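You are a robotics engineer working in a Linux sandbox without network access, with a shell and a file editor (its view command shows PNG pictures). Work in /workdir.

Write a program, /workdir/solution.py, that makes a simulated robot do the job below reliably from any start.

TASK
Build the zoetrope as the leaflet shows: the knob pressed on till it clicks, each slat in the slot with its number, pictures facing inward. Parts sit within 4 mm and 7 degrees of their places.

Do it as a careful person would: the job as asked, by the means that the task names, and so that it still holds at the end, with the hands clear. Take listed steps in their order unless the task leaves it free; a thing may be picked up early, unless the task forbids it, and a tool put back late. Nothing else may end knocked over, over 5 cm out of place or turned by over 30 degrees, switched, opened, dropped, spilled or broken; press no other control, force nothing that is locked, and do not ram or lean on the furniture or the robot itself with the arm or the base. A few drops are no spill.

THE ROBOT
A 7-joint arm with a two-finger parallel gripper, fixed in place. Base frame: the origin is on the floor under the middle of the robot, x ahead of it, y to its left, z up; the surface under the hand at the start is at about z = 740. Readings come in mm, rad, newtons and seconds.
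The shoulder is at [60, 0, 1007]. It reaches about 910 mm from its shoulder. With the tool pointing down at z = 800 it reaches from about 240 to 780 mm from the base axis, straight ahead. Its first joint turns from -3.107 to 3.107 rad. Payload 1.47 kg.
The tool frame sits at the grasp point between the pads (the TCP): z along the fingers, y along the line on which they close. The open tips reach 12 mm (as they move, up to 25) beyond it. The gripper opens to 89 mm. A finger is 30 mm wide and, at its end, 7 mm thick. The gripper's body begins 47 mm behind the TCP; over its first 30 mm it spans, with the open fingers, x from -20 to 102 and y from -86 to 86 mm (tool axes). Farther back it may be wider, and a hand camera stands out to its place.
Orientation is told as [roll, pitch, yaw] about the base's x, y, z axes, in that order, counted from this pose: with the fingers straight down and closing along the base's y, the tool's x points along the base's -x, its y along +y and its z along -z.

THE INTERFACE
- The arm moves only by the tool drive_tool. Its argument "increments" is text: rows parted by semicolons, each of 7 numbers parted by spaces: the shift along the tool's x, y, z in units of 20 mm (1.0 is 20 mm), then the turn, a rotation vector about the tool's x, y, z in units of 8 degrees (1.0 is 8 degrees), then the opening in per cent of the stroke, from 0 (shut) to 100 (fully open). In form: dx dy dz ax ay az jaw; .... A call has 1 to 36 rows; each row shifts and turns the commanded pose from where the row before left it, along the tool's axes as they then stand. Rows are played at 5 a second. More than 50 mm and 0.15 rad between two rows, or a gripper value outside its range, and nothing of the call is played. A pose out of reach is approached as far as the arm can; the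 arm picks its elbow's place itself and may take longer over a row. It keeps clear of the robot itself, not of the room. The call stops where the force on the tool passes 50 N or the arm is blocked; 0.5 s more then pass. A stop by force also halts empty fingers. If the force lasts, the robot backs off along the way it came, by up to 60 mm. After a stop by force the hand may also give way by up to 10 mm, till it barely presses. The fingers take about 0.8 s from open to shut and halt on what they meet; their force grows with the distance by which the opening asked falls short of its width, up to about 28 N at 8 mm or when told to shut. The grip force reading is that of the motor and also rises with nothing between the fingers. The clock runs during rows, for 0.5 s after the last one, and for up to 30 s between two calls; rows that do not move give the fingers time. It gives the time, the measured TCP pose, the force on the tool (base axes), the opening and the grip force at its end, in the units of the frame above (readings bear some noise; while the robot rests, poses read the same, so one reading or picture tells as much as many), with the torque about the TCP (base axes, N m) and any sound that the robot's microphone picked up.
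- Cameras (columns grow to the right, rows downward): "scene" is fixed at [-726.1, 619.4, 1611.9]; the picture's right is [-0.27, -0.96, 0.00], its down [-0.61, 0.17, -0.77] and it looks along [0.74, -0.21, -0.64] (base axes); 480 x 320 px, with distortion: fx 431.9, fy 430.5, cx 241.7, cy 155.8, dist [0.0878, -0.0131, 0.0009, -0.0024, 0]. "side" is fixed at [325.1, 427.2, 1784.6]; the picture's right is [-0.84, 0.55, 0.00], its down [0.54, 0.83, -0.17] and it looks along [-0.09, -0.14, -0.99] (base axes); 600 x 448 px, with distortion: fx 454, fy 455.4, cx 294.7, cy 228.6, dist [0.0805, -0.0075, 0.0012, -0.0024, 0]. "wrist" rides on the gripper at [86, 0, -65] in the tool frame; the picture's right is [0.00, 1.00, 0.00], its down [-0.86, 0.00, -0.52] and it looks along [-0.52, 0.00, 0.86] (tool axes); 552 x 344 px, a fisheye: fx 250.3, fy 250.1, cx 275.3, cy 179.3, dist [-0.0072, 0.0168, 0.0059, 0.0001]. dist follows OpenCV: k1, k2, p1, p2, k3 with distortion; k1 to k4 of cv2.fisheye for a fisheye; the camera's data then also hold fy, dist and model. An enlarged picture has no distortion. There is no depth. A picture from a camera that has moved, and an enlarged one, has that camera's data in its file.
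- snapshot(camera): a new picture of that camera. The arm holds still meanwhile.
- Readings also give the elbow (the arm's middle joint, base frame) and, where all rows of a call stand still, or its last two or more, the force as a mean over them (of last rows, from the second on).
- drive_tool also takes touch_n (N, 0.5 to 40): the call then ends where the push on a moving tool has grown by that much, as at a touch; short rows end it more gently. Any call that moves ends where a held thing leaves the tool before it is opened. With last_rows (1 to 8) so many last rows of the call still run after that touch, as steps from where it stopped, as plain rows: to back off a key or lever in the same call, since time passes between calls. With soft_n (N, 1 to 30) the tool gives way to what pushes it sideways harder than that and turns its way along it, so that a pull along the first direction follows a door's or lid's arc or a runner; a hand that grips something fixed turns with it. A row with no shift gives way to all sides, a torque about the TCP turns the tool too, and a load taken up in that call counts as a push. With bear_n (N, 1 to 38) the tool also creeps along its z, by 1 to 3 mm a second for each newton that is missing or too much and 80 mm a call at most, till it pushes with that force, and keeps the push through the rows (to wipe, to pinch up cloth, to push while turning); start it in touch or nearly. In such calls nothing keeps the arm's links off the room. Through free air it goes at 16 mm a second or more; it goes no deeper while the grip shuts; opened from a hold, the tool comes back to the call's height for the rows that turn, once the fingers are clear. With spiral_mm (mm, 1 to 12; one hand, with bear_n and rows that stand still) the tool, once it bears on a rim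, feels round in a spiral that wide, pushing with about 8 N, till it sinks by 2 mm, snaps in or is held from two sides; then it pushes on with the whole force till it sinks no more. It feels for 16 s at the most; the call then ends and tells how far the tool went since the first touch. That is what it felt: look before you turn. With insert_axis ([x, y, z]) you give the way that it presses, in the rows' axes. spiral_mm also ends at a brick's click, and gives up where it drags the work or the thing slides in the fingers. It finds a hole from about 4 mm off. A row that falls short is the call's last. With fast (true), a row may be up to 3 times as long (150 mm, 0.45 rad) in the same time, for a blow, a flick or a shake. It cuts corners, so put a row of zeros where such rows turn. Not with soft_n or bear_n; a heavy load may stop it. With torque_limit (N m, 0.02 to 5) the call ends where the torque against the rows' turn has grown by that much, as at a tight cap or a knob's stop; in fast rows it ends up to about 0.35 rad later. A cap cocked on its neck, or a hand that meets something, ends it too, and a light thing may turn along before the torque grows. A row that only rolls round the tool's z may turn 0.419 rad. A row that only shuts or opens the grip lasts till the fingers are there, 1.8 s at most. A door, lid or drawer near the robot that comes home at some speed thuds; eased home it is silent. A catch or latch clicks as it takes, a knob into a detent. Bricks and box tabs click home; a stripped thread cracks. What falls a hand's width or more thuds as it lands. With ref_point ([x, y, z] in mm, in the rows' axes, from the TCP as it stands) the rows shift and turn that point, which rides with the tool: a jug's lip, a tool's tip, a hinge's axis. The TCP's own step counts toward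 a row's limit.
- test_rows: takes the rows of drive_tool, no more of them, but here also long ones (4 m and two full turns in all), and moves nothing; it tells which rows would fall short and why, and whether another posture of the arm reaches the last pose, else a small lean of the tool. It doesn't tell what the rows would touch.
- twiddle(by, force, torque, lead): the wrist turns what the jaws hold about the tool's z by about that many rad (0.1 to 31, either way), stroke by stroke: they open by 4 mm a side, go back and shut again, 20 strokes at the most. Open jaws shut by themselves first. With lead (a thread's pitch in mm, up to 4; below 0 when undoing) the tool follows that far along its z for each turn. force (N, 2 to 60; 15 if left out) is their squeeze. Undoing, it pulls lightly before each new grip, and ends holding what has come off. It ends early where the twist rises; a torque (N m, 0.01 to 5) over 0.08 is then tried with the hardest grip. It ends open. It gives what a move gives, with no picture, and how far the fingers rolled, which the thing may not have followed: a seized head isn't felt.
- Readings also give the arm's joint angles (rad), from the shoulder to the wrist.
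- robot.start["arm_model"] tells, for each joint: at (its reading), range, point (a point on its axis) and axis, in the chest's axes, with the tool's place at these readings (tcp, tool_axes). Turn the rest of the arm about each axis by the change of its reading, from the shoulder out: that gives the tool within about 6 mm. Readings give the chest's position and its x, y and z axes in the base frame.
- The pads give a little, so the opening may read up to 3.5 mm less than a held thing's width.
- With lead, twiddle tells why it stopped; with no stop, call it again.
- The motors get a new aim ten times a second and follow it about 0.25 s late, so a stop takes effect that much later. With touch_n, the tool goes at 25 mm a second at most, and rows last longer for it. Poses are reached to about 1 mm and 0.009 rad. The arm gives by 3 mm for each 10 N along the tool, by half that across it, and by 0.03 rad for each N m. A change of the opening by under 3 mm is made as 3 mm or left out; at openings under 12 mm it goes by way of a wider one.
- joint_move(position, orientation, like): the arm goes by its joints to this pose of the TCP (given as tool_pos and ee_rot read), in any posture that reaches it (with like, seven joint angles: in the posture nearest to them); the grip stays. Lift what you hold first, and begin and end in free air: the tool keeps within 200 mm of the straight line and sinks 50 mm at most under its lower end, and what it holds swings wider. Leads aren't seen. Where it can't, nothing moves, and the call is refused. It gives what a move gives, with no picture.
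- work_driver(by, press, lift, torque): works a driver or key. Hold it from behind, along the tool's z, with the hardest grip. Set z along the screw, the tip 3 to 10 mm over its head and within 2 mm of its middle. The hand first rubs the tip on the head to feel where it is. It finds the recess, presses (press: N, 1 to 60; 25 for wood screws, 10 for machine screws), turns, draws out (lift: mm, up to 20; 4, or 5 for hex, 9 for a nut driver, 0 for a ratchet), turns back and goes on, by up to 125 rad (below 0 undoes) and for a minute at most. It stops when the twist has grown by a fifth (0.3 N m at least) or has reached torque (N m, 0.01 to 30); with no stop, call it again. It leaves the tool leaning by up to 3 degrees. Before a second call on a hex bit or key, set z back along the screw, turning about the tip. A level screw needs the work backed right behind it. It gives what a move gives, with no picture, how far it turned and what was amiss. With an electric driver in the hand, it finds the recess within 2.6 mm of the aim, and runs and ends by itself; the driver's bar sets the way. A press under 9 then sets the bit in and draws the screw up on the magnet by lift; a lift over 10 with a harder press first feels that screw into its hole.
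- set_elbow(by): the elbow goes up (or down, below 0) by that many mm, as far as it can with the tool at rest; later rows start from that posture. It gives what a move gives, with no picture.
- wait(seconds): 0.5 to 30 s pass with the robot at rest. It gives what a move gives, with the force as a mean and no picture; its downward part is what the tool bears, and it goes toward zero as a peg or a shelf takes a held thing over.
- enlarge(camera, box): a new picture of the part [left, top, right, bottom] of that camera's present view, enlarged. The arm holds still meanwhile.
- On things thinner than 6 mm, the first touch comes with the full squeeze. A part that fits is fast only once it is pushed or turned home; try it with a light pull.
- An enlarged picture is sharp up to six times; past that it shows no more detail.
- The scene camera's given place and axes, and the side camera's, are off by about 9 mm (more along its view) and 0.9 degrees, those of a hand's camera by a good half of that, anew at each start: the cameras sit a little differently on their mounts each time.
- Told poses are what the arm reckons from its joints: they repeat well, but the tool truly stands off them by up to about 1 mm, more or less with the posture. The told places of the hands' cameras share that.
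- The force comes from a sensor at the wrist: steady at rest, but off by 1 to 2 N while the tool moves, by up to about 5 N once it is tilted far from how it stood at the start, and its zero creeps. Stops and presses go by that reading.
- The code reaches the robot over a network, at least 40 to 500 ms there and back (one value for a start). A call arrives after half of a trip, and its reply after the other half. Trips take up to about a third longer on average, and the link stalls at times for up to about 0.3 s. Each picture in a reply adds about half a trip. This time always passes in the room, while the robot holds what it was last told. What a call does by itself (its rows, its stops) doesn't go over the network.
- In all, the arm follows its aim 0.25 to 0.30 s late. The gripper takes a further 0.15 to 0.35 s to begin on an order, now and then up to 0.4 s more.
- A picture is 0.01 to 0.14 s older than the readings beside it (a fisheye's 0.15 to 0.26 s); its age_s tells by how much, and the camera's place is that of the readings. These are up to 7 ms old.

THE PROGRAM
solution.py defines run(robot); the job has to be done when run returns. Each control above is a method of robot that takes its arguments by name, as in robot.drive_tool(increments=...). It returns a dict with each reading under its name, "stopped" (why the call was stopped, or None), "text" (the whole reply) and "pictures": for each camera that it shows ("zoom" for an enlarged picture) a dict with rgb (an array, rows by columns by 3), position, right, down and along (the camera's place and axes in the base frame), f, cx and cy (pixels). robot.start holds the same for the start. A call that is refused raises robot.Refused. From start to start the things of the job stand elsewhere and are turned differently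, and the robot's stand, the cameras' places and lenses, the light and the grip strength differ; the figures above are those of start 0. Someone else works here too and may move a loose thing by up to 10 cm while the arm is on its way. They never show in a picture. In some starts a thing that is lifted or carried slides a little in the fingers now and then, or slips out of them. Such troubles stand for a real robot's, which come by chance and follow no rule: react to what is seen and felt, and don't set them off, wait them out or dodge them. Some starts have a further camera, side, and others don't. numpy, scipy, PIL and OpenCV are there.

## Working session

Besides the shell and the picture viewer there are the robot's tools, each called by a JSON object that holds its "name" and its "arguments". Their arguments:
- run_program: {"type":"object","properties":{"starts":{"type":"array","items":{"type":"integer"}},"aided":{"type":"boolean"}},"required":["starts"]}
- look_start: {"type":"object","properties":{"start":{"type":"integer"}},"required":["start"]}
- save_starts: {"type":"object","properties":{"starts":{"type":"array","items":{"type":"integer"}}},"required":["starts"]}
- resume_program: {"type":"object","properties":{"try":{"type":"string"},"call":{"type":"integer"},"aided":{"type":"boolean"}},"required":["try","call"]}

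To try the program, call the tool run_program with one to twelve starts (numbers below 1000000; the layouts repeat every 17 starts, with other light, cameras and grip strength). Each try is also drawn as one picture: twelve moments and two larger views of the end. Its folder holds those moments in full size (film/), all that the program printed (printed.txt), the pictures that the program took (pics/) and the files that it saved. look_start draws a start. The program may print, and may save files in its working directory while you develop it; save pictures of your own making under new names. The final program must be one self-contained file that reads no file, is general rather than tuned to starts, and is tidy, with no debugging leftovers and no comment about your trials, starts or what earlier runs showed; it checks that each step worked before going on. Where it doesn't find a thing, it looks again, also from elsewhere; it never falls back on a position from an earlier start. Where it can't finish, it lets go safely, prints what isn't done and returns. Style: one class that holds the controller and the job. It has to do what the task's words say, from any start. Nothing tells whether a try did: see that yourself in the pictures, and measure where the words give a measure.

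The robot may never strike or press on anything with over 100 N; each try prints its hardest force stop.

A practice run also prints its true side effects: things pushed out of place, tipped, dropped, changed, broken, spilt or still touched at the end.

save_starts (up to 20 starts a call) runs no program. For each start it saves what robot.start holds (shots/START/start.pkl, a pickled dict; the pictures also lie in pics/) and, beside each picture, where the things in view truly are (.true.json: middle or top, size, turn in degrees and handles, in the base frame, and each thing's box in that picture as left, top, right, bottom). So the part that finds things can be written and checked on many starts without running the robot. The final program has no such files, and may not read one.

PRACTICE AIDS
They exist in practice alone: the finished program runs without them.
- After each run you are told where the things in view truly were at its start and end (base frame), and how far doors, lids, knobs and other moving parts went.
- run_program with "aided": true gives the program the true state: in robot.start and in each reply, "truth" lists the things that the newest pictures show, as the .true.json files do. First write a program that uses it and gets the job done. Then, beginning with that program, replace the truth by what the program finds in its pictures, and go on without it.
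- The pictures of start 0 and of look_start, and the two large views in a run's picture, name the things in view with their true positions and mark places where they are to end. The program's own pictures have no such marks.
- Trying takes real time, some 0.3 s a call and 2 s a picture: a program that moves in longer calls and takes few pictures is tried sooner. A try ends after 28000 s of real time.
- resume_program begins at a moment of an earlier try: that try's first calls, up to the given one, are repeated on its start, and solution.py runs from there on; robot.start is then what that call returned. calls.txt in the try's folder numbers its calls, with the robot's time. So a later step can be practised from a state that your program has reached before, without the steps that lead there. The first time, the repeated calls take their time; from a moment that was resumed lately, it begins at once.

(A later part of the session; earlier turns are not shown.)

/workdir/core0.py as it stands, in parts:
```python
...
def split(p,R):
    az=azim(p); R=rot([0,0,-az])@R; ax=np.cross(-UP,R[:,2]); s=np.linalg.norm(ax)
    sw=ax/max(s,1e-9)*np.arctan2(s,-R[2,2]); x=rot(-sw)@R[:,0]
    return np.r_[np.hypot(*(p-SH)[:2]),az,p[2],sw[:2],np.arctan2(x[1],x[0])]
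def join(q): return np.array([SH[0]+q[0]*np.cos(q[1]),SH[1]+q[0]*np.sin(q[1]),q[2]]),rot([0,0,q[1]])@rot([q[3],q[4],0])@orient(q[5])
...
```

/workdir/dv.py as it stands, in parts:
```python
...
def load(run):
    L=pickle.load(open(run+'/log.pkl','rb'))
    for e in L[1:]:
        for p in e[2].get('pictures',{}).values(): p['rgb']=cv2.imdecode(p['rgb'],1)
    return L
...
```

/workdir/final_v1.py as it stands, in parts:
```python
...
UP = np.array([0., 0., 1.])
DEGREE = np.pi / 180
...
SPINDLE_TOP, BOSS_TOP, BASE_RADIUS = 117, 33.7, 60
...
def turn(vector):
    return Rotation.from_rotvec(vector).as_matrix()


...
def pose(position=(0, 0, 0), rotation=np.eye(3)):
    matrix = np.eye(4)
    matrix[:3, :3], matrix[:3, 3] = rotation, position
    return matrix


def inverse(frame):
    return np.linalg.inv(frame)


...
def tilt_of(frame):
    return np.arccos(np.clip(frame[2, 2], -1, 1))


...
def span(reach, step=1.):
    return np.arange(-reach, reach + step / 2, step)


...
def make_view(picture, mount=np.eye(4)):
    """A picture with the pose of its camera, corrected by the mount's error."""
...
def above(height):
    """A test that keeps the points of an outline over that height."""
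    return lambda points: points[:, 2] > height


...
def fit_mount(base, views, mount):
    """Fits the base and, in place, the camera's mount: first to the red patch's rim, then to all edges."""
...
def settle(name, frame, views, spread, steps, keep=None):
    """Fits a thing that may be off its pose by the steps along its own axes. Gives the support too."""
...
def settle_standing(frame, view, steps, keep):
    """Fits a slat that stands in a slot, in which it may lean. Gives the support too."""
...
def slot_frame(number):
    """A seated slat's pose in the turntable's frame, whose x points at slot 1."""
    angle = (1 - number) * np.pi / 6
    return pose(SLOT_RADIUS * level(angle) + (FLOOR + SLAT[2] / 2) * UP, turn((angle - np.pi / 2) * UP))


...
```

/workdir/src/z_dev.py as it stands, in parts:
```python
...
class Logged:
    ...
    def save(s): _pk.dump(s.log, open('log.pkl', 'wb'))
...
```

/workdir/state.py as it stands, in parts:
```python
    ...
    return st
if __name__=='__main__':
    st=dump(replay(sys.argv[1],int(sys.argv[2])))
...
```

View /workdir/runs/031_start74/film.png

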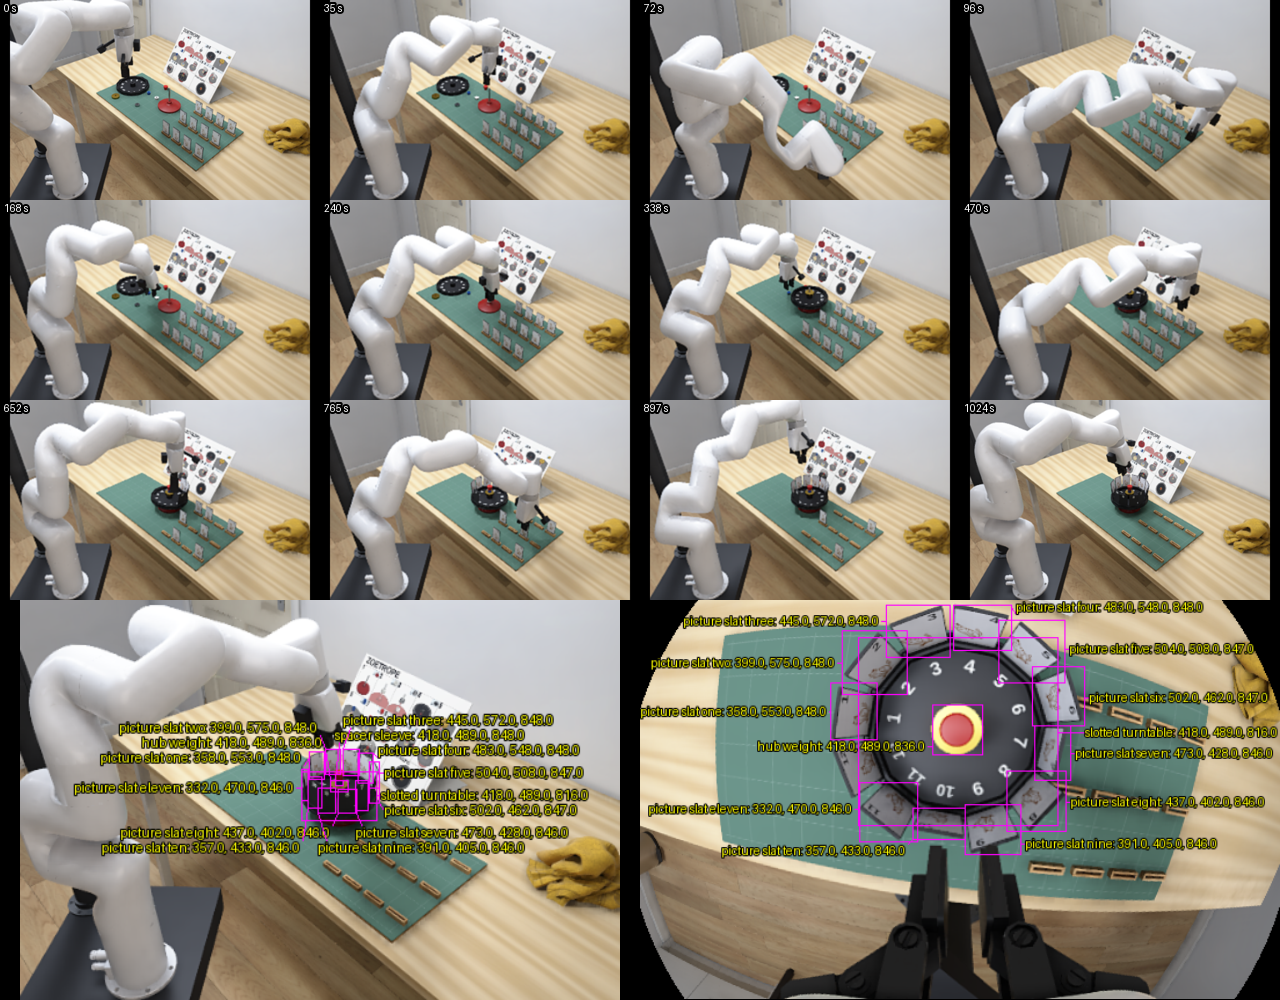

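```bash
cd /workdir && cat > /tmp/chk.py <<'EOF'
import numpy as np
D={
74:((418,489,42),"358 553 848 42;399 575 848 12;445 572 848 -18;483 548 848 -48;504 508 847 -78;502 462 847 -108;473 428 846 -138;437 402 846 -168;391 405 846 162;357 433 846 132;332 470 846 102"),
75:((382,382,39),"327 448 847 39;368 463 847 9;411 459 847 -21;450 439 847 -51;469 397 847 -81;459 354 847 -111;439 315 847 -141;396 302 847 -171;353 306 847 159;319 331 847 129;301 369 847 99"),
76:((491,100,-6),"499 185 847 -6;538 167 847 -36;571 136 847 -66;578 91 847 -96;557 52 847 -126;524 26 847 -156;482 15 847 174;443 34 847 144;416 68 847 114;409 110 847 84;420 153 847 54;457 175 847 24"),
77:((488,417,5),"481 499 847 5;524 495 847 -25;555 464 847 -55;576 425 847 -85;568 380 847 -115;535 350 847 -145;495 331 847 -175;451 341 847 155;420 371 847 125;400 410 847 95;408 455 847 65;437 489 847 35"),
78:((453,453,38),"398 522 847 38;440 540 847 8;486 535 847 -22;517 504 847 -52;534 465 847 -82;529 423 847 -112;504 389 847 -142;465 370 847 -172;422 377 847 158;384 398 847 128;365 441 847 98"),
79:((347,560,44),"289 618 847 44;325 645 847 14;371 645 847 -16;410 621 847 -46;432 581 847 -76;426 537 847 -106;404 501 847 -136;368 480 847 -166;323 475 847 164;286 500 847 134;261 537 847 104"),
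80:((491,51,-5),"499 132 847 -5;542 123 847 -35;571 87 847 -65;572 43 847 -95;563 -1 847 -125;525 -24 847 -155;484 -31 847 175;444 -16 847 145;411 14 847 115;409 58 847 85;419 102 847 55;457 125 847 25"),
81:((382,454,39),"327 522 847 39;371 535 847 9;414 536 847 -21;451 509 847 -51;470 467 847 -81;459 424 847 -111;437 387 847 -142;396 367 847 -171;352 378 847 159;318 403 847 129;302 441 847 99"),
82:((311,524,43),"255 583 847 43;291 610 847 13;337 608 847 -17;371 580 847 -47;397 545 847 -77;396 498 847 -107;369 463 847 -137;330 444 847 -167;285 440 847 163;247 464 847 133;232 505 847 103"),
83:((347,559,45),"284 622 847 45;326 638 847 15;370 644 847 -15;409 622 847 -45;432 582 847 -75;426 538 847 -105;405 501 847 -135;369 474 847 -165;323 474 847 165;284 497 847 135;268 538 847 105")}
for s,((x,y,t),txt) in D.items():
    A=np.array([r.split() for r in txt.split(';')],float); n=np.arange(len(A)); a=np.radians(t-30*n+90)
    goal=np.c_[x+85*np.cos(a),y+85*np.sin(a),847+0*a]
    e=np.linalg.norm(A[:,:3]-goal,axis=1); r=np.hypot(A[:,0]-x,A[:,1]-y)
    print(s,len(A),'max err %.1f'%e.max(),'r',r.round(1),'turn',np.abs((A[:,3]-(t-30*n)+180)%360-180).max())
EOF
python3 /tmp/chk.py
python3 - <<'EOF'
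from PIL import Image
ims=[Image.open(f'/workdir/runs/031_start{s}/film.png').crop((760,600,1160,940)) for s in range(75,84)]
M=Image.new('RGB',(1200,1020))
for i,m in enumerate(ims): M.paste(m,(400*(i%3),340*(i//3)))
M.save('/workdir/v/ends031.png')
EOF
```

```text
74 11 max err 4.2 r [87.7 88.1 87.3 87.8 88.1 88.2 82.1 89.1 88.2 82.8 88.1] turn 0.0
75 11 max err 4.0 r [85.9 82.2 82.3 88.7 88.3 81.9 88.  81.2 81.3 81.1 82. ] turn 0.0
76 12 max err 4.0 r [85.4 81.8 87.7 87.5 81.6 81.  85.5 81.6 81.5 82.6 88.6 82.3] turn 0.0
77 12 max err 3.6 r [82.3 85.9 81.8 88.4 88.1 81.8 86.3 84.5 82.1 88.3 88.6 88.2] turn 0.0
78 11 max err 3.8 r [88.2 88.  88.4 81.8 81.9 81.7 81.8 83.9 82.1 88.2 88.8] turn 0.0
79 11 max err 4.3 r [82.  87.8 88.3 87.7 87.6 82.3 82.  82.7 88.3 85.6 89. ] turn 0.0
80 12 max err 4.0 r [81.4 88.2 87.7 81.4 88.8 82.3 82.3 81.8 88.1 82.3 88.2 81.4] turn 0.0
81 11 max err 4.1 r [87.5 81.7 88.  88.2 89.  82.6 86.7 88.1 81.7 81.8 81. ] turn 1.0
82 11 max err 3.9 r [81.3 88.3 87.9 82.1 88.5 88.9 84.2 82.2 87.9 87.7 81.3] turn 0.0
83 11 max err 4.1 r [89.1 81.7 88.1 88.4 88.1 81.7 82.  87.8 88.3 88.4 81.7] turn 0.0
```

View /workdir/v/ends031.png

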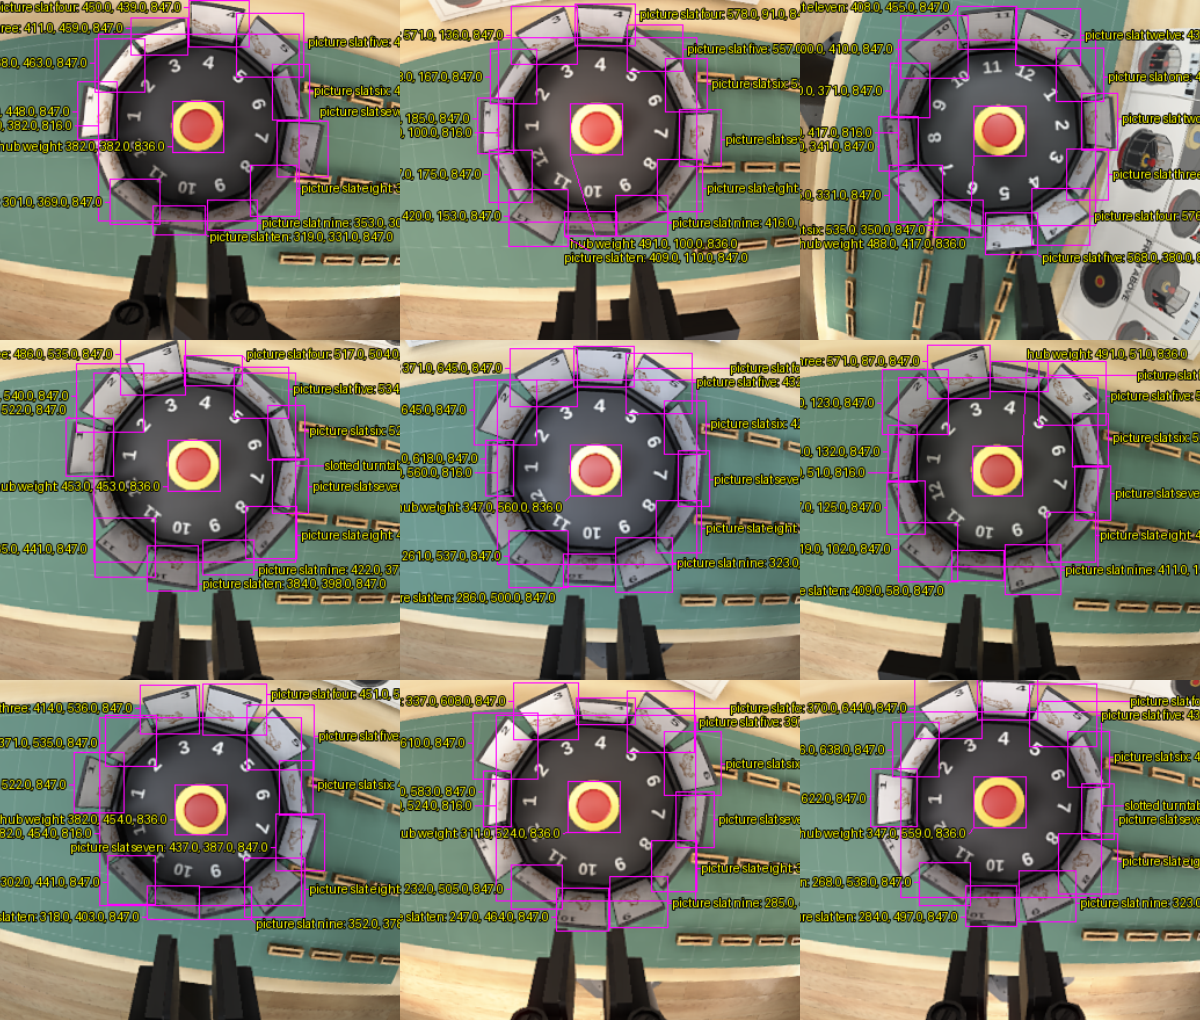

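```bash
cd /workdir && cat runs/031_start*/calls.txt | awk '{$1="";$2="";print}' | sort | uniq -c; ls runs/031_start74/pics | tail -6; cat runs/031_start74/pics/$(ls runs/031_start74/pics | grep json | tail -1); echo; sed -n 28,66p solution.py; grep -n "def make_view" -A 16 solution.py; grep -n "^def settle" -A 32 solution.py; grep -n "def slot_frame" -A 5 solution.py
```

```text
   4111   s drive_tool
   1127   s enlarge
     24   s joint_move
585_zoom.json
585_zoom.png
594_zoom.json
594_zoom.png
597_zoom.json
597_zoom.png
{"position": [422.1, 486.0, 1086.1], "right": [0.8008, -0.5989, -0.0004], "down": [-0.5753, -0.7693, 0.2777], "along": [-0.1667, -0.2221, -0.9606], "f": 481.8, "cx": 279.6, "cy": 464.2, "age_s": 0.155}
# The kit. A round thing is a list of cylinders (radius, bottom, top) about its own z,
# and of further circles (radius, height) that show on its faces.
TABLE_LEVEL, MAT_THICKNESS = 740, 9
BORE, FILLET = 4.3, 1.4
SPINDLE_TOP, BOSS_TOP, BASE_RADIUS = 117, 33.7, 60
ROUND = {
    'collar': ([(11, -5, 5)], [(BORE, -5), (BORE, 5)]),
    'bearing': ([(13, -4.5, 4.5)], [(r, h) for r in (BORE, 7, 10.5) for h in (-4.5, 4.5)]),
    'weight': ([(22, -5, 5)], [(BORE, -5), (BORE, 5)]),
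    'sleeve': ([(9, -7, 7)], [(BORE, -7), (BORE, 7)]),
    'knob': ([(9, -17.5, -4.5), (12.95, -4.5, 4.4)], [(BORE, -17.5)]),
    'turntable': ([(15, -17, 7)], [(BORE, 7)]),
    'base': ([(BASE_RADIUS, 0, 9.5), (4, BOSS_TOP, SPINDLE_TOP - 2)], [(13, BOSS_TOP), (3, SPINDLE_TOP)]),
}
FLOOR, RIM = -17, -3.6
BULK = {'turntable': [(93.5, -22, RIM)], 'base': [(40, 0, 17), (19, 0, BOSS_TOP)]}
SLOT_RADIUS, SLOT_EDGES, NUMBER_RADIUS = 85, (78.1, 81.5, 88.5, 91.8), 64
STACK = ['collar', 'bearing', 'turntable', 'weight', 'sleeve', 'knob']
SMALL_PARTS = [name for name in STACK if name != 'turntable']
SLAT, HOLDER = np.array([40., 3., 80.]), np.array([50., 13.5, 12.])
PICTURE_SIDE, PICTURE_BOTTOM, PICTURE_TOP = 19, -24.5, 39
SLATS = [f'slat {number}' for number in range(1, 13)]
HOLDERS = [f'holder {number}' for number in range(1, 13)]
SLAT_ORDER = [f'slat {number}' for number in (1, 2, 3, 4, 5, 6, 12, 11, 10, 9, 8, 7)]

# The handling
GAP, HOVER, MOST_LEAN, ELBOW_ROOM = 13, 46, 34 * DEGREE, 135
SLAT_OPENING, SLAT_OVERLAP, SLAT_RISE, SLAT_HOVER, SLAT_ASIDE = 14, 24, 55, 104, 25
MOST_SLANT, LIFT = 62 * DEGREE, 32


class Unfinished(Exception):
    """A step that could not be done."""


class Dropped(Exception):
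    """The held thing has left the fingers."""


159:def make_view(picture, mount=np.eye(4)):
160-    """A picture with the pose of its camera, corrected by the mount's error."""
161-    told = camera_frame(picture)
162-    rgb, f, cx, cy = (picture[key] for key in ('rgb', 'f', 'cx', 'cy'))
163-    if np.any(picture.get('dist', 0)):
164-        lens = np.array([[f, 0, cx], [0, picture['fy'], cy], [0, 0, 1]])
165-        rgb = cv2.undistort(rgb, lens, np.array(picture['dist'], float))
166-    return SimpleNamespace(rgb=rgb, told=told, frame=told @ mount, f=f, centre=np.array([cx, cy]), cache={})
167-
168-
169-def project(view, points):
170-    local = (np.asarray(points) - view.frame[:3, 3]) @ view.frame[:3, :3]
171-    return view.centre + view.f * local[..., :2] / np.maximum(local[..., 2:], 1)
172-
173-
174-def on_level(view, pixels, height):
175-    rays = np.c_[(pixels - view.centre) / view.f, np.ones(len(pixels))] @ view.frame[:3, :3].T
556:def settle(name, frame, views, spread, steps, keep=None):
557-    """Fits a thing that may be off its pose by the steps along its own axes. Gives the support too."""
558-    shifts = grid(*steps) @ frame[:3, :3].T
559-    scores = support(name, frame, views, shifts, .6, keep)
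560-    fits = [fit(name, start, views, spread, (1.2, 1, .7, .5, .5), keep)
561-            for start in (frame, pose(shifts[scores.argmax()]) @ frame)]
562-    return best_of((support(name, frame, views, keep=keep)[0], frame) for frame in fits)
563-
564-
565-def leaned(frame, angle):
566-    """A slat's pose, tipped about its foot."""
567-    foot = pose((5 - SLAT[2] / 2) * UP)
568-    return turned(frame @ foot, [angle, 0, 0]) @ inverse(foot)
569-
570-
571:def settle_standing(frame, view, steps, keep):
572-    """Fits a slat that stands in a slot, in which it may lean. Gives the support too."""
573-    plain = is_plain(view.rgb)
574-    shifts = grid(*steps) @ frame[:3, :3].T
575-    inner = grid(span(18, 6), span(1, 2), [0, 39.5])
576-    trials = []
577-    for lean in span(7, .35) * DEGREE:
578-        leaning = leaned(frame, lean)
579-        scores = support('slat', leaning, [view], shifts, .3, keep)
580-        scores *= .5 + .5 * sample(plain, view, carry(leaning, inner) + shifts[:, None]).mean(1)
581-        trials.append((scores.max(), pose(shifts[scores.argmax()]) @ leaning))
582-    return best_of(trials)
583-
584-
585:def settle_hanging(frame, view):
586-    """Fits a slat in the fingers by the narrow side that it shows: its long edges, then its two ends."""
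587-    score, across = settle('slat side', frame, [view], [.001, 2, .001, .02, .001, .001], ([0], span(2, .4), [0]))
588-    frame = across if score > .3 else frame
589-    side = np.sign(carry(inverse(frame), view.frame[:3, 3])[0])
590-    ends = grid([side * SLAT[0] / 2], span(.7, .7), span(SLAT[2] / 2, SLAT[2]))
591-    along = unit(np.diff(project(view, carry(frame, ends[:2])), axis=0))[0]
592-    edges = (edge_field(view, 1) * (along @ [1, -1j]) ** 2).real
593-    shifts = grid(span(3, .2), [0], np.arange(-15, 3, .2))
594-    scores = sample(edges, view, carry(frame, ends + shifts[:, None])).mean(1)
595-    return frame @ pose(shifts[np.argmax(scores - .03 * shifts[:, 0] ** 2 - .008 * np.abs(shifts[:, 2]))])
596-
597-
598-def showing(views, point, margin=12):
599-    return [view for view in views if within(view, project(view, point), margin)]
600-
601-
602-def scan_slats(views, mat, half):
603-    """Poses of upright slats on the mat with their support, the clearest first."""
604-    greens, upper = [is_green(view.rgb) for view in views], above(mat[2, 3] + 30)
605-
606-    def hides_mat(frame):
607-        hidden = [0]
608-        for view, green in zip(views, greens):
609-            pixels = project(view, carry(frame, grid(span(15, 10), [0], span(30, 10))))
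610-            columns, rows = np.rint(pixels[within(view, pixels)]).astype(int).T
611-            hidden += list(~green[rows, columns])
612-        return np.mean(hidden) ** 2
613-
614-    steps = np.arange(-21, 21, 1.5)
615-    shifts = grid(steps, steps, [0]) @ mat[:3, :3].T
616-    trials = []
617-    for tile in grid(*(np.arange(21 - size, size + 20, 42) for size in half), [SLAT[2] / 2]):
--
698:def settle_turntable(view, table, floor, band):
699-    """Fits the loose turntable, which may rest on something with one side. Gives the support too."""
700-    def refine(frame, spread):
701-        for _ in range(2):
702-            frame = turn_to_numbers(view, frame, band)
703-            score, frame = settle('turntable', frame, [view], spread, (span(6), span(6), [0]))
704-        return score, frame
705-
706-    flat_score, table = refine(table, [5, 5, .01, .001, .001, .05])
707-    fits = [(flat_score + .05, table)]
708-    if flat_score < .85:
709-        for tilt, side in grid(np.array([6, 14, 24]) * DEGREE, np.arange(8) * np.pi / 4):
710-            rotation = turn(tilt * level(side)) @ table[:3, :3]
711-            tipped = pose([*table[:2, 3], floor + depth_of('turntable', rotation)], rotation)
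712-            fits.append(refine(tipped, [5, 5, 5, .1, .1, .05]))
713-    return best_of(fits)
714-
715-
716-def slot_frame(number):
717-    """A seated slat's pose in the turntable's frame, whose x points at slot 1."""
718-    angle = (1 - number) * np.pi / 6
719-    return pose(SLOT_RADIUS * level(angle) + (FLOOR + SLAT[2] / 2) * UP, turn((angle - np.pi / 2) * UP))
720-
721-
722-def strokes(grey):
723-    """The thin bright lines of a picture with 4 pixels a mm, from 0 to 1."""
724-    lines = cv2.morphologyEx(np.float32(grey), cv2.MORPH_TOPHAT, np.ones((17, 17)))
725-    return np.clip(lines / max(np.percentile(lines, 97), 1) * 1.4 - .4, 0, 1)
726-
727-
728-def number_band(view, table):
729-    """The turntable's ring of numbers, unrolled clockwise from its x at a quarter degree a column."""
730-    angles, radii = np.meshgrid(np.arange(1440) * -DEGREE / 4, NUMBER_RADIUS + np.arange(36, -37, -1) / 4)
716:def slot_frame(number):
717-    """A seated slat's pose in the turntable's frame, whose x points at slot 1."""
718-    angle = (1 - number) * np.pi / 6
719-    return pose(SLOT_RADIUS * level(angle) + (FLOOR + SLAT[2] / 2) * UP, turn((angle - np.pi / 2) * UP))
720-
721-
```

```bash
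cd /workdir && sed -n 594,625p src/d_job.py; sed -n 668,745p src/d_job.py; sed -n 880,962p src/d_job.py
```

```text
        return min(options, key=lambda option: option[0], default=(0, None))[1]

    def measure_turntable(self, view):
        """Measures the turntable on the spindle by the slots that no slat hides."""
        table = turn_to_numbers(view, self.on_spindle('turntable', 0), self.band)
        slats = [table @ slot_frame(SLATS.index(name) + 1) for name in self.done if name in SLATS]
        hidden = np.zeros(view.rgb.shape[:2], np.uint8)
        for slat in slats + ([self.tool @ self.hold] if self.held else []):
            corners = project(view, carry(slat, grid(span(21, 42), span(3, 6), span(40, 66) + 14)))
            cv2.fillConvexPoly(hidden, cv2.convexHull(np.rint(corners).astype(np.int32)), 1)

        def shown(points):
            columns, rows = np.clip(np.rint(project(view, points)), 0, np.array(hidden.shape[::-1]) - 1).astype(int).T
            return (hidden[rows, columns] == 0) & (np.hypot(*(points - table[:3, 3])[:, :2].T) > 30)

        score, table = settle('turntable', table, [view], [1, 1, .01, 1e-4, 1e-4, .01], (span(2), span(2), [0]), shown)
        self.note('table', score, table[:3, 3] - self.things['turntable'][:3, 3], wrap(bearing_of(table[:3, 0]) - bearing_of(self.things['turntable'][:3, 0])) / DEGREE)
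        if score > .3:
            self.things['turntable'] = table
            self.things['base'][:2, 3] = table[:2, 3]
            self.things.update({name: self.slot(name) for name in SLATS if name in self.done})
        return score > .3

    def look_at_drum(self):
        centre = self.things['turntable'][:3, 3]
        view = self.look_from(centre + 270 * UP, centre + 30 * UP, 112)
        self.measure_turntable(view)
        return view

    def off_front(self, name, spin=0.):
        return abs(wrap(bearing_of(self.slot(name, spin)[:3, 1]) - self.front()))

            self.look_at_drum()

    def stands_in(self, name, seat):
        """Looks at a slot from the side that a slat's picture would face. Measures the slat if it stands there."""
        target = carry(seat, 8 * UP)
        view = self.look_from(target - 125 * seat[:3, 1] + 170 * UP, target, 58)
        above_slot = above(seat[2, 3] - 26)
        _, frame = settle_standing(seat, view, (span(6, .75), span(1, .5), np.arange(-2, 12, .7)), above_slot)
        frame = fit('slat', frame, [view], [1, .05, .3, .003, .05, .01], (1, .7, .5), above_slot)
        score = support('slat', frame, [view], keep=above_slot)[0]
        number = slat_glyph(view, frame)
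        astray = [other for other in SLATS if other == name or not self.is_standing(other)]
        likeness, seen = best_of([((number * self.glyphs[SLATS.index(other)]).sum(), other) for other in astray])
        self.note('stands', name, seen, score, likeness, (inverse(seat) @ frame)[:3, 3], turn_vector((inverse(seat) @ frame)[:3, :3]) / DEGREE)
        if min(score, likeness) < .5:
            return False
        self.things[name], self.things[seen] = self.things[seen], frame  # Two fallen slats may have been mixed up.
        return True

    def free_seats(self, name):
        """The poses in which a slat can stand in a holder that no other slat is in, facing either way."""
        others = [self.things[other] for other in SLATS if other != name and other in self.things]
        return [turned(raised(self.things[holder], (SLAT[2] - HOLDER[2]) / 2), facing * UP)
                for holder, facing in product(HOLDERS, (0, np.pi))
                if all(apart(self.things[holder], other) > 35 for other in others)]

    def look_round(self, target, height, radius):
        """Pictures of a place from four sides, the side of the drum left out."""
        base = self.things['base'][:3, 3]
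        open_side = bearing_of(target - base if np.linalg.norm(target - base) < 190 else SHOULDER - target)
        return [self.look_from(target + height * (UP + .5 * level(open_side + angle * DEGREE)), target, radius)
                for angle in (-120, -40, 40, 120)]

    def measure_fallen(self, name, views):
        """Finds a slat in any pose in these pictures. Tells how well it fits."""
        self.things.pop(name, None)
        evidence, fits = [self.evidence(view) for view in views], []
        for seed in range(9):
            cover, rough = search_slat(views, evidence, self.mat[2, 3], seed)
            if cover < .1:
                break
            frame = fit('slat', turn_right_way(rough, views), views, [3, 3, 3, .1, .1, .1], (3, 2, 1.5, 1))
            frame = fit('slat', turn_right_way(frame, views), views, [2, 2, 2, .05, .05, .05], (1.5, 1, .7, .5))
            fits.append((support('slat', frame, showing(views, frame[:3, 3]))[0], frame))
            if seed % 3 == 2:
                if best_of(fits)[0] > .4:
                    break
                for view, signs in zip(views, evidence):
                    signs[silhouette(view, [carry(rough, corners_of(SLAT + 16))]) & (signs > 0)] = 0
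        if not fits:
            return 0
        score, frame = best_of(fits)
        corners = carry(frame, corners_of(SLAT * [1, 0, 1]))
        floor = self.floors(frame[:3, 3])[0] + SLAT[1] / 2
        if np.abs(corners[:, 2] - floor).max() < 3:
            to_flat = turn(np.cross(frame[:3, 1], np.sign(frame[2, 1]) * UP))
            frame = pose([*frame[:2, 3], floor], to_flat @ frame[:3, :3])
        self.things[name] = frame
        self.note('fallen', name, cover, [round(float(f[0]), 2) for f in fits], self.things[name][:3, 3], tilt_of(self.things[name]) / DEGREE, self.things[name][2, :2])
        return score

    def find_slat(self, name):
        """Looks for a slat in the slots near the place where it was last, then round that place, then all over."""
        last = self.things[name]
        for seat in [self.slot(name)] + self.free_seats(name):
            if apart(seat, last) < 45 and seat[:3, 1] @ last[:3, 1] > .5 and self.stands_in(name, seat):
                return
        del self.things[name]
        place = np.r_[last[:2, 3], self.mat[2, 3]]
        for outward in (None, -55, 55):
            if self.measure_fallen(name, self.survey(outward) if outward else self.look_round(place, 290, 150)) > .15:
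                if self.measure_fallen(name, self.look_round(self.things[name][:3, 3], 190, 70)) > .4:
                    return
        self.things[name] = last
        raise Unfinished(f'{name} is not in sight')

    def way_out(self, frame):
        """The level shift that takes a slat out from under the turntable."""
                self.descend(self.tool[2, 3] - 30, 2, 3)
            self.let_go(opening, 60)

    def pick_slat(self, name):
        """Takes a standing slat by its upper end. Tells whether it has it."""
        plan = self.plan_slat(name)
        if not plan:
            raise Unfinished(f'{name} and its slot are not both in reach')
        (grip, tip), frame = plan, self.things[name]
        self.mind_posture()
        self.opening = SLAT_OPENING + 6 + 2 * SLAT[2] * abs(tip)
        self.travel(withdrawn(leaned(frame, tip) @ grip, SLAT_RISE))
        view = self.look(carry(frame, 18 * UP), 48)
        score, found = settle_standing(frame, view, (span(1.5, .5), span(.5, .5), [0]), above(frame[2, 3] - 25))
        self.note('slat', name, score, carry(inverse(frame) @ found, 40 * UP)[:2])
        if score > .35:
            frame = self.things[name] = found
        return self.take(name, leaned(frame, tip) @ grip, frame)

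    def insert(self, name):
        """Puts the held slat into its slot and lets it go. Tells whether it surely went to the bottom."""
        taken = self.hold
        for along in (0, 0, 2, -2, 4, -4):
            self.travel(raised(self.slot(name) @ pose([0, SLAT_ASIDE, 0]) @ inverse(self.hold), SLAT_HOVER))
            tool = reading_pose(self.reading)
            view = self.look(carry(tool @ taken, [np.sign(taken[0, 0]) * SLAT[0] / 2, 0, 6]), 38)
            self.hold = inverse(tool) @ settle_hanging(tool @ taken, view)
            self.note('hold', name, (inverse(taken) @ self.hold)[:3, 3], np.sign(taken[0, 0]))
            self.measure_turntable(self.look(self.things['turntable'][:3, 3], 118))
            seated = self.slot(name) @ pose([along, 0, 0]) @ inverse(self.hold)
            self.travel(raised(seated, SLAT_HOVER))
            self.drive([raised(seated, SLAT_HOVER - 8)], rest=0)
            self.descend(seated[2, 3] + 16, 5, 5)
            self.descend(seated[2, 3] - 3, 1.1, 4, slack=4.5, tries=3)
            height = reading_pose(self.reading)[2, 3]
            self.note('in', name, height - seated[2, 3], height - (self.slot(name) @ inverse(taken))[2, 3])
            if height < seated[2, 3] + 7.5:
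                sure = height < (self.slot(name) @ inverse(taken))[2, 3] + 2
                self.let_go(SLAT_OPENING, SLAT_RISE)
                return sure and self.shows_in_slot(name, self.look(carry(self.slot(name), 18 * UP), 48))
            self.drive([raised(self.tool, seated[2, 3] + SLAT_HOVER - self.tool[2, 3])], pace=10)
        raise Unfinished(f'{name} does not go into its slot')

    def shows_in_slot(self, name, view):
        """Whether a picture from above shows a slat standing in this slot."""
        slot = self.slot(name)
        score, _ = settle_standing(slot, view, (span(3, .75), span(1, .5), span(2)), above(slot[2, 3] - 22))
        self.note('shows', name, score)
        return score > .33

    def is_home(self, name):
        """Whether a slat, as last measured, stands at the bottom of its slot."""
        step = inverse(self.slot(name)) @ self.things[name]
        return np.hypot(*step[:2, 3]) < 9 and step[2, 3] < 2 and step[1, 1] > .98 and step[0, 0] > .998

    def is_standing(self, name):
        """Whether a slat, as last measured, stands in a holder or in the drum."""
        frame = self.things[name]
        return tilt_of(frame) < 12 * DEGREE and (apart(frame, self.things['base']) < SLOT_EDGES[-1]
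                                                 or any(apart(frame, self.things[holder]) < 9 for holder in HOLDERS))

    def place_slat(self, name):
        if not self.is_standing(name):
            self.find_slat(name)
        for _ in range(10):
            try:
                if self.is_standing(name):
                    self.bring_slot_round(name)
                    if self.pick_slat(name) and self.insert(name):
                        break
                else:
                    self.rescue(name)
            except Dropped:
                self.note('DROPPED', name, self.tool[:3, 3])
                self.opening = SLAT_OPENING
            if apart(self.things[name], self.things['base']) < 170:
                self.look_at_drum()
            self.find_slat(name)
            if self.is_home(name):
                break
        else:
            raise Unfinished(f'{name} is not in its slot')
        self.things[name] = self.slot(name)
```

```bash
cd /workdir && grep -n "def calibrate" -A 26 solution.py; grep -n "^def fit_mount" -A 22 solution.py; python3 - <<'EOF'
import json,glob,numpy as np
for s in (74,):
    F=sorted(glob.glob(f'runs/031_start{s}/pics/*_zoom.json'))
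    for f in F[:14]:
        j=json.load(open(f)); print(f[-13:],j['position'],j['f'])
EOF
```

```text
1184:    def calibrate(self):
1185-        """Measures the base and the camera's mount together, from several sides."""
1186-        base = self.things['base'] = self.find_base_roughly()
1187-        tip = carry(base, SPINDLE_TOP * UP)
1188-        views = []
1189-        for heading, lean, spot in ((-110, 0, (0, 0, 62)), (0, 0, (65, -65, 70)), (0, 0, (65, 65, 70)),
1190-                                    (0, 32, (10, 0, 70)), (0, 0, (0, 0, 62)), (110, 0, (0, 0, 62))):
1191-            tool = tool_pose(tip, bearing_of(tip - SHOULDER) + heading * DEGREE, lean * DEGREE) @ pose(-np.array(spot))
1192-            while not reachable(tool) and np.linalg.norm(tool[:3, 3] - tip) < 200:
1193-                tool = pose(-10 * level(bearing_of(tip - SHOULDER))) @ tool
1194-            self.travel(tool)
1195-            views.append(self.look(carry(base, 45 * UP), 85))
1196-        self.things['base'] = fit_mount(base, views, self.mount)
1197-        return support('base', self.things['base'], views)[0] > .65
1198-
1199-    # Finding the kit
1200-
1201-    def survey(self, outward):
1202-        stations = [carry(self.mat, [0, along, 0]) for along in (-285, -95, 95, 285)]
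1203-        if np.linalg.norm(stations[0] - self.tool[:3, 3]) > np.linalg.norm(stations[-1] - self.tool[:3, 3]):
1204-            stations.reverse()
1205-        return [self.look_from(station + outward * self.mat[:3, 0] + 380 * UP, station, 215) for station in stations]
1206-
1207-    def survey_beneath(self):
1208-        """Slanting pictures round the base, which show what lies beneath the turntable."""
1209-        base, views = self.things['base'][:3, 3], []
1210-        for angle in span(120, 60) * DEGREE:
448:def fit_mount(base, views, mount):
449-    """Fits the base and, in place, the camera's mount: first to the red patch's rim, then to all edges."""
450-    rims = [(view, cv2.convexHull(patch)[:, 0]) for view in views for patch in blobs(is_red(view.rgb), 5)[:1]]
451-
452-    def misfit(values):
453-        mount[:] = pose(values[2:5], turn(values[5:] / 100))
454-        errors = [values[5:], values[2:5] / 20]
455-        for view, rim in rims:
456-            view.frame = view.told @ mount
457-            points = on_level(view, rim[within(view, rim)], base[2, 3] + 7)
458-            errors.append(np.linalg.norm(points[:, :2] - values[:2], axis=1) - BASE_RADIUS - .5)
459-        return np.concatenate(errors)
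460-
461-    values = least_squares(misfit, np.r_[base[:2, 3], np.zeros(6)], loss='soft_l1').x
462-    misfit(values)
463-    return fit('base', pose([*values[:2], base[2, 3]]), views, [9, 9, 9, 1e-4, 1e-4, 1e-4],
464-               (4, 3, 3, 2, 2, 1.5, 1, .7, .7), mount=mount)
465-
466-
467-def standing_out(view, plane, half):
468-    """Places on the plane that differ from their surroundings both along and across it."""
469-    image, shown, local = flatten(view, plane, *(2 * half), .5)
470-    lab = cv2.cvtColor(image, cv2.COLOR_RGB2LAB) * np.float32([.6, 1.5, 1.5])
005_zoom.json [384.6, 458.0, 1109.6] 423.5
009_zoom.json [466.8, 411.7, 992.7] 632.3
013_zoom.json [483.8, 462.1, 1001.8] 503.9
016_zoom.json [379.1, 539.2, 1001.2] 504.8
021_zoom.json [415.4, 478.2, 1020.7] 694.7
025_zoom.json [470.8, 553.2, 993.1] 632.3
029_zoom.json [336.6, 508.7, 993.1] 632.3
032_zoom.json [548.3, 218.1, 1121.9] 387.7
036_zoom.json [413.6, 352.9, 1121.7] 388.2
040_zoom.json [278.8, 486.6, 1122.8] 392.3
043_zoom.json [143.9, 620.8, 1122.4] 394.6
048_zoom.json [207.1, 670.7, 1003.3] 457.0
052_zoom.json [481.6, 417.5, 959.7] 567.6
056_zoom.json [396.9, 264.1, 960.4] 583.0
```

```bash
cd /workdir && cat > fine.py <<'EOF'
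import sys,glob,json,importlib.util,multiprocessing as mp
spec=importlib.util.spec_from_file_location('S','final_v1.py'); S=importlib.util.module_from_spec(spec); spec.loader.exec_module(S)
globals().update({k:v for k,v in vars(S).items() if not k.startswith('__')})
np.set_printoptions(precision=1,suppress=True,linewidth=200)
T={74:(418,489,42),75:(382,382,39),76:(491,100,-6),77:(488,417,5),78:(453,453,38),79:(347,560,44),80:(491,51,-5),81:(382,454,39),82:(311,524,43),83:(347,559,45)}
def picture(f):
    j=json.load(open(f)); j['rgb']=cv2.imread(f[:-4]+'png')[:,:,::-1].copy(); return j
def job(s):
    F=sorted(glob.glob(f'runs/031_start{s}/pics/*_zoom.json')); J=[json.load(open(f)) for f in F]
    k=next(i for i,j in enumerate(J) if i>5 and j['position'][2]>1100)
    mount=np.eye(4); V=[make_view(picture(f)) for f in F[k-6:k]]
    base=fit_mount(pose([*T[s][:2],749]),V,mount)
    view=make_view(picture(F[-1]),mount)
    table=pose([*base[:2,3],base[2,3]+BOSS_TOP+10+9+22],turn((T[s][2]+90)*DEGREE*UP))
    ring=lambda p:(np.hypot(*(p-table[:3,3])[:,:2].T)>30)&(np.hypot(*(p-table[:3,3])[:,:2].T)<80)
    sc,table=settle('turntable',table,[view],[1,1,.01,1e-4,1e-4,.002],(span(2),span(2),[0]),ring)
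    out=[]
    for n in range(1,13):
        slot=table@slot_frame(n)
        score,fr=settle_standing(slot,view,(span(1.5,.5),[0],[0]),above(slot[2,3]-10))
        d=inverse(slot)@fr; out.append((d[1,3],np.linalg.norm(d[:3,3]),tilt_of(d)/DEGREE,score))
    o=np.array(out)
    return f'{s} table {sc:.2f} {table[:2,3]}\n  radial {o[:,0]}\n  max dist {o[:,1].max():.1f} max lean {o[:,2].max():.1f} min score {o[:,3].min():.2f} slat12 {o[11]}'
if __name__=='__main__':
    with mp.Pool(2) as P: print('\n'.join(P.map(job,list(T),1)))
EOF
timeout 560 python3 fine.py
python3 - <<'EOF'
import numpy as np,re
exec(open('/tmp/chk.py').read().split('for s,')[0])
d=[]
for s,((x,y,t),txt) in D.items():
    A=np.array([r.split() for r in txt.split(';')],float); d+=list(np.hypot(A[:,0]-x,A[:,1]-y)-85)
d=np.array(d); o=d[d>2.2]; i=d[d<-2.2]
print('outward',len(o),o.mean().round(2),o.std().round(2),'inward',len(i),i.mean().round(2),i.std().round(2),'rounding alone',np.sqrt(2/12).round(2))
EOF
```

```text
74 table 0.95 [419.8 488.4]
  radial [ 2.8  1.5  3.   3.2  3.2  3.2 -2.8  3.4  3.2 -3.2  3.2  3. ]
  max dist 3.5 max lean 5.6 min score 0.46 slat12 [3.  3.2 4.9 0.7]
75 table 0.73 [383.4 382.2]
  radial [ 0.2 -3.4 -3.2  3.2  3.2 -3.2  3.4 -3.2 -3.2 -3.2 -3.  -3.2]
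  max dist 3.7 max lean 5.6 min score 0.50 slat12 [-3.2  3.5  5.3  0.6]
76 table 0.91 [491.6 100.6]
  radial [-0.  -3.4  3.   3.2 -3.2 -3.2  0.9 -3.2 -3.2 -3.2  3.4 -3.2]
  max dist 3.5 max lean 5.6 min score 0.59 slat12 [-3.2  3.2  5.2  0.8]
77 table 0.94 [487.  415.9]
  radial [-3.2  0.2 -3.4  3.   3.  -3.4  0.9 -0.6 -3.6  3.   3.2  3.2]
  max dist 3.9 max lean 6.0 min score 0.77 slat12 [3.2 3.2 5.3 0.9]
78 table 0.95 [451.9 453.9]
  radial [ 3.2  3.4  3.2 -3.2 -3.2 -3.2 -3.2 -1.1 -3.2  3.2  3.4 -3.2]
  max dist 3.6 max lean 5.6 min score 0.80 slat12 [-3.2  3.4  5.3  0.9]
79 table 0.97 [348.8 558.5]
  radial [-3.4  3.2  3.2  3.2  3.2 -3.4 -3.2 -3.4  3.  -0.4  3.2  3.2]
  max dist 3.6 max lean 5.6 min score 0.71 slat12 [3.2 3.2 5.3 1. ]
80 table 0.93 [492.5  50.7]
  radial [-3.4  3.2  3.2 -3.4  3.2 -3.2 -3.2 -3.4  3.2 -3.4  3.2 -3.2]
  max dist 3.5 max lean 5.6 min score 0.78 slat12 [-3.2  3.2  5.3  0.9]
81 table 0.89 [383.5 454.6]
  radial [ 3.2 -3.4  3.2  3.2  3.2 -3.2  0.9  3.2 -3.2 -3.2 -3.2 -3.2]
  max dist 3.6 max lean 5.6 min score 0.82 slat12 [-3.2  3.2  5.3  0.8]
82 table 0.91 [311.4 521.9]
  radial [-3.2  3.   3.  -3.4  3.   3.2 -1.1 -3.4  3.   3.4 -3.2  3. ]
  max dist 3.5 max lean 5.6 min score 0.59 slat12 [3.  3.  4.9 0.9]
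83 table 0.89 [346.7 558.1]
  radial [ 3.2 -3.4  3.2  3.2  3.2 -3.4 -3.2  3.2  3.2  3.2 -3.2  3.2]
  max dist 3.5 max lean 5.6 min score 0.78 slat12 [3.2 3.4 5.3 1. ]
outward 54 3.2 0.41 inward 48 -3.14 0.41 rounding alone 0.41
```

```bash
cd /workdir && python3 - <<'EOF'
import json,glob,numpy as np
for s in range(74,84):
    F=sorted(glob.glob(f'runs/031_start{s}/pics/*_zoom.json')); J=[json.load(open(f)) for f in F]
    print(s,len(F),'survey pics:',[int(f.split('/')[-1][:3]) for f,j in zip(F,J) if j['position'][2]>1105 and j['f']<420][:40])
EOF
```

```text
74 121 survey pics: [32, 36, 40, 43, 103, 107, 111, 114]
75 140 survey pics: [30, 34, 38, 41]
76 109 survey pics: [31, 35, 39, 44, 136, 140, 143, 147]
77 103 survey pics: [31, 35, 39, 43]
78 117 survey pics: [33, 36, 40, 43, 109, 113, 117, 120, 143, 147, 150, 153]
79 109 survey pics: [33, 36, 41, 45]
80 111 survey pics: [32, 35, 39, 44, 100, 104, 108, 111]
81 103 survey pics: [32, 37, 40, 44]
82 111 survey pics: [33, 38, 42, 45, 138, 141, 145, 148]
83 103 survey pics: [32, 35, 39, 42]
```

```bash
cd /workdir && python3 - <<'EOF'
import json,glob,numpy as np,cv2
rows=[]
for s,k in ((74,103),(76,136),(78,109),(78,143),(80,100),(82,138)):
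    F=sorted(glob.glob(f'runs/031_start{s}/pics/*_zoom.png')); N=[int(f.split('/')[-1][:3]) for f in F]; i=N.index(k)
    row=[]
    for j in [i-4,i-3,i-2,i-1,i+4,i+5]:
        im=cv2.resize(cv2.imread(F[j]),(230,230)); cv2.putText(im,f'{s}:{N[j]}',(4,18),0,.6,(0,255,255),2); row.append(im)
    rows.append(np.hstack(row))
cv2.imwrite('v/ev.png',np.vstack(rows))
T={74:(418,489),75:(382,382),76:(491,100),77:(488,417),78:(453,453),79:(347,560),80:(491,51),81:(382,454),82:(311,524),83:(347,559)}
for s in T:
    F=sorted(glob.glob(f'runs/031_start{s}/pics/*_zoom.json')); J=[json.load(open(f)) for f in F]
    print(s,'wide looks from four sides:',[int(f.split('/')[-1][:3]) for f,j in zip(F,J) if 1030<j['position'][2]<1048 and j['f']<720 and np.hypot(*(np.array(j['position'][:2])-T[s]))>1][:30])
EOF
```

```text
74 wide looks from four sides: []
75 wide looks from four sides: [368, 371, 413, 416]
76 wide looks from four sides: []
77 wide looks from four sides: []
78 wide looks from four sides: []
79 wide looks from four sides: [172]
80 wide looks from four sides: []
81 wide looks from four sides: []
82 wide looks from four sides: []
83 wide looks from four sides: []
```

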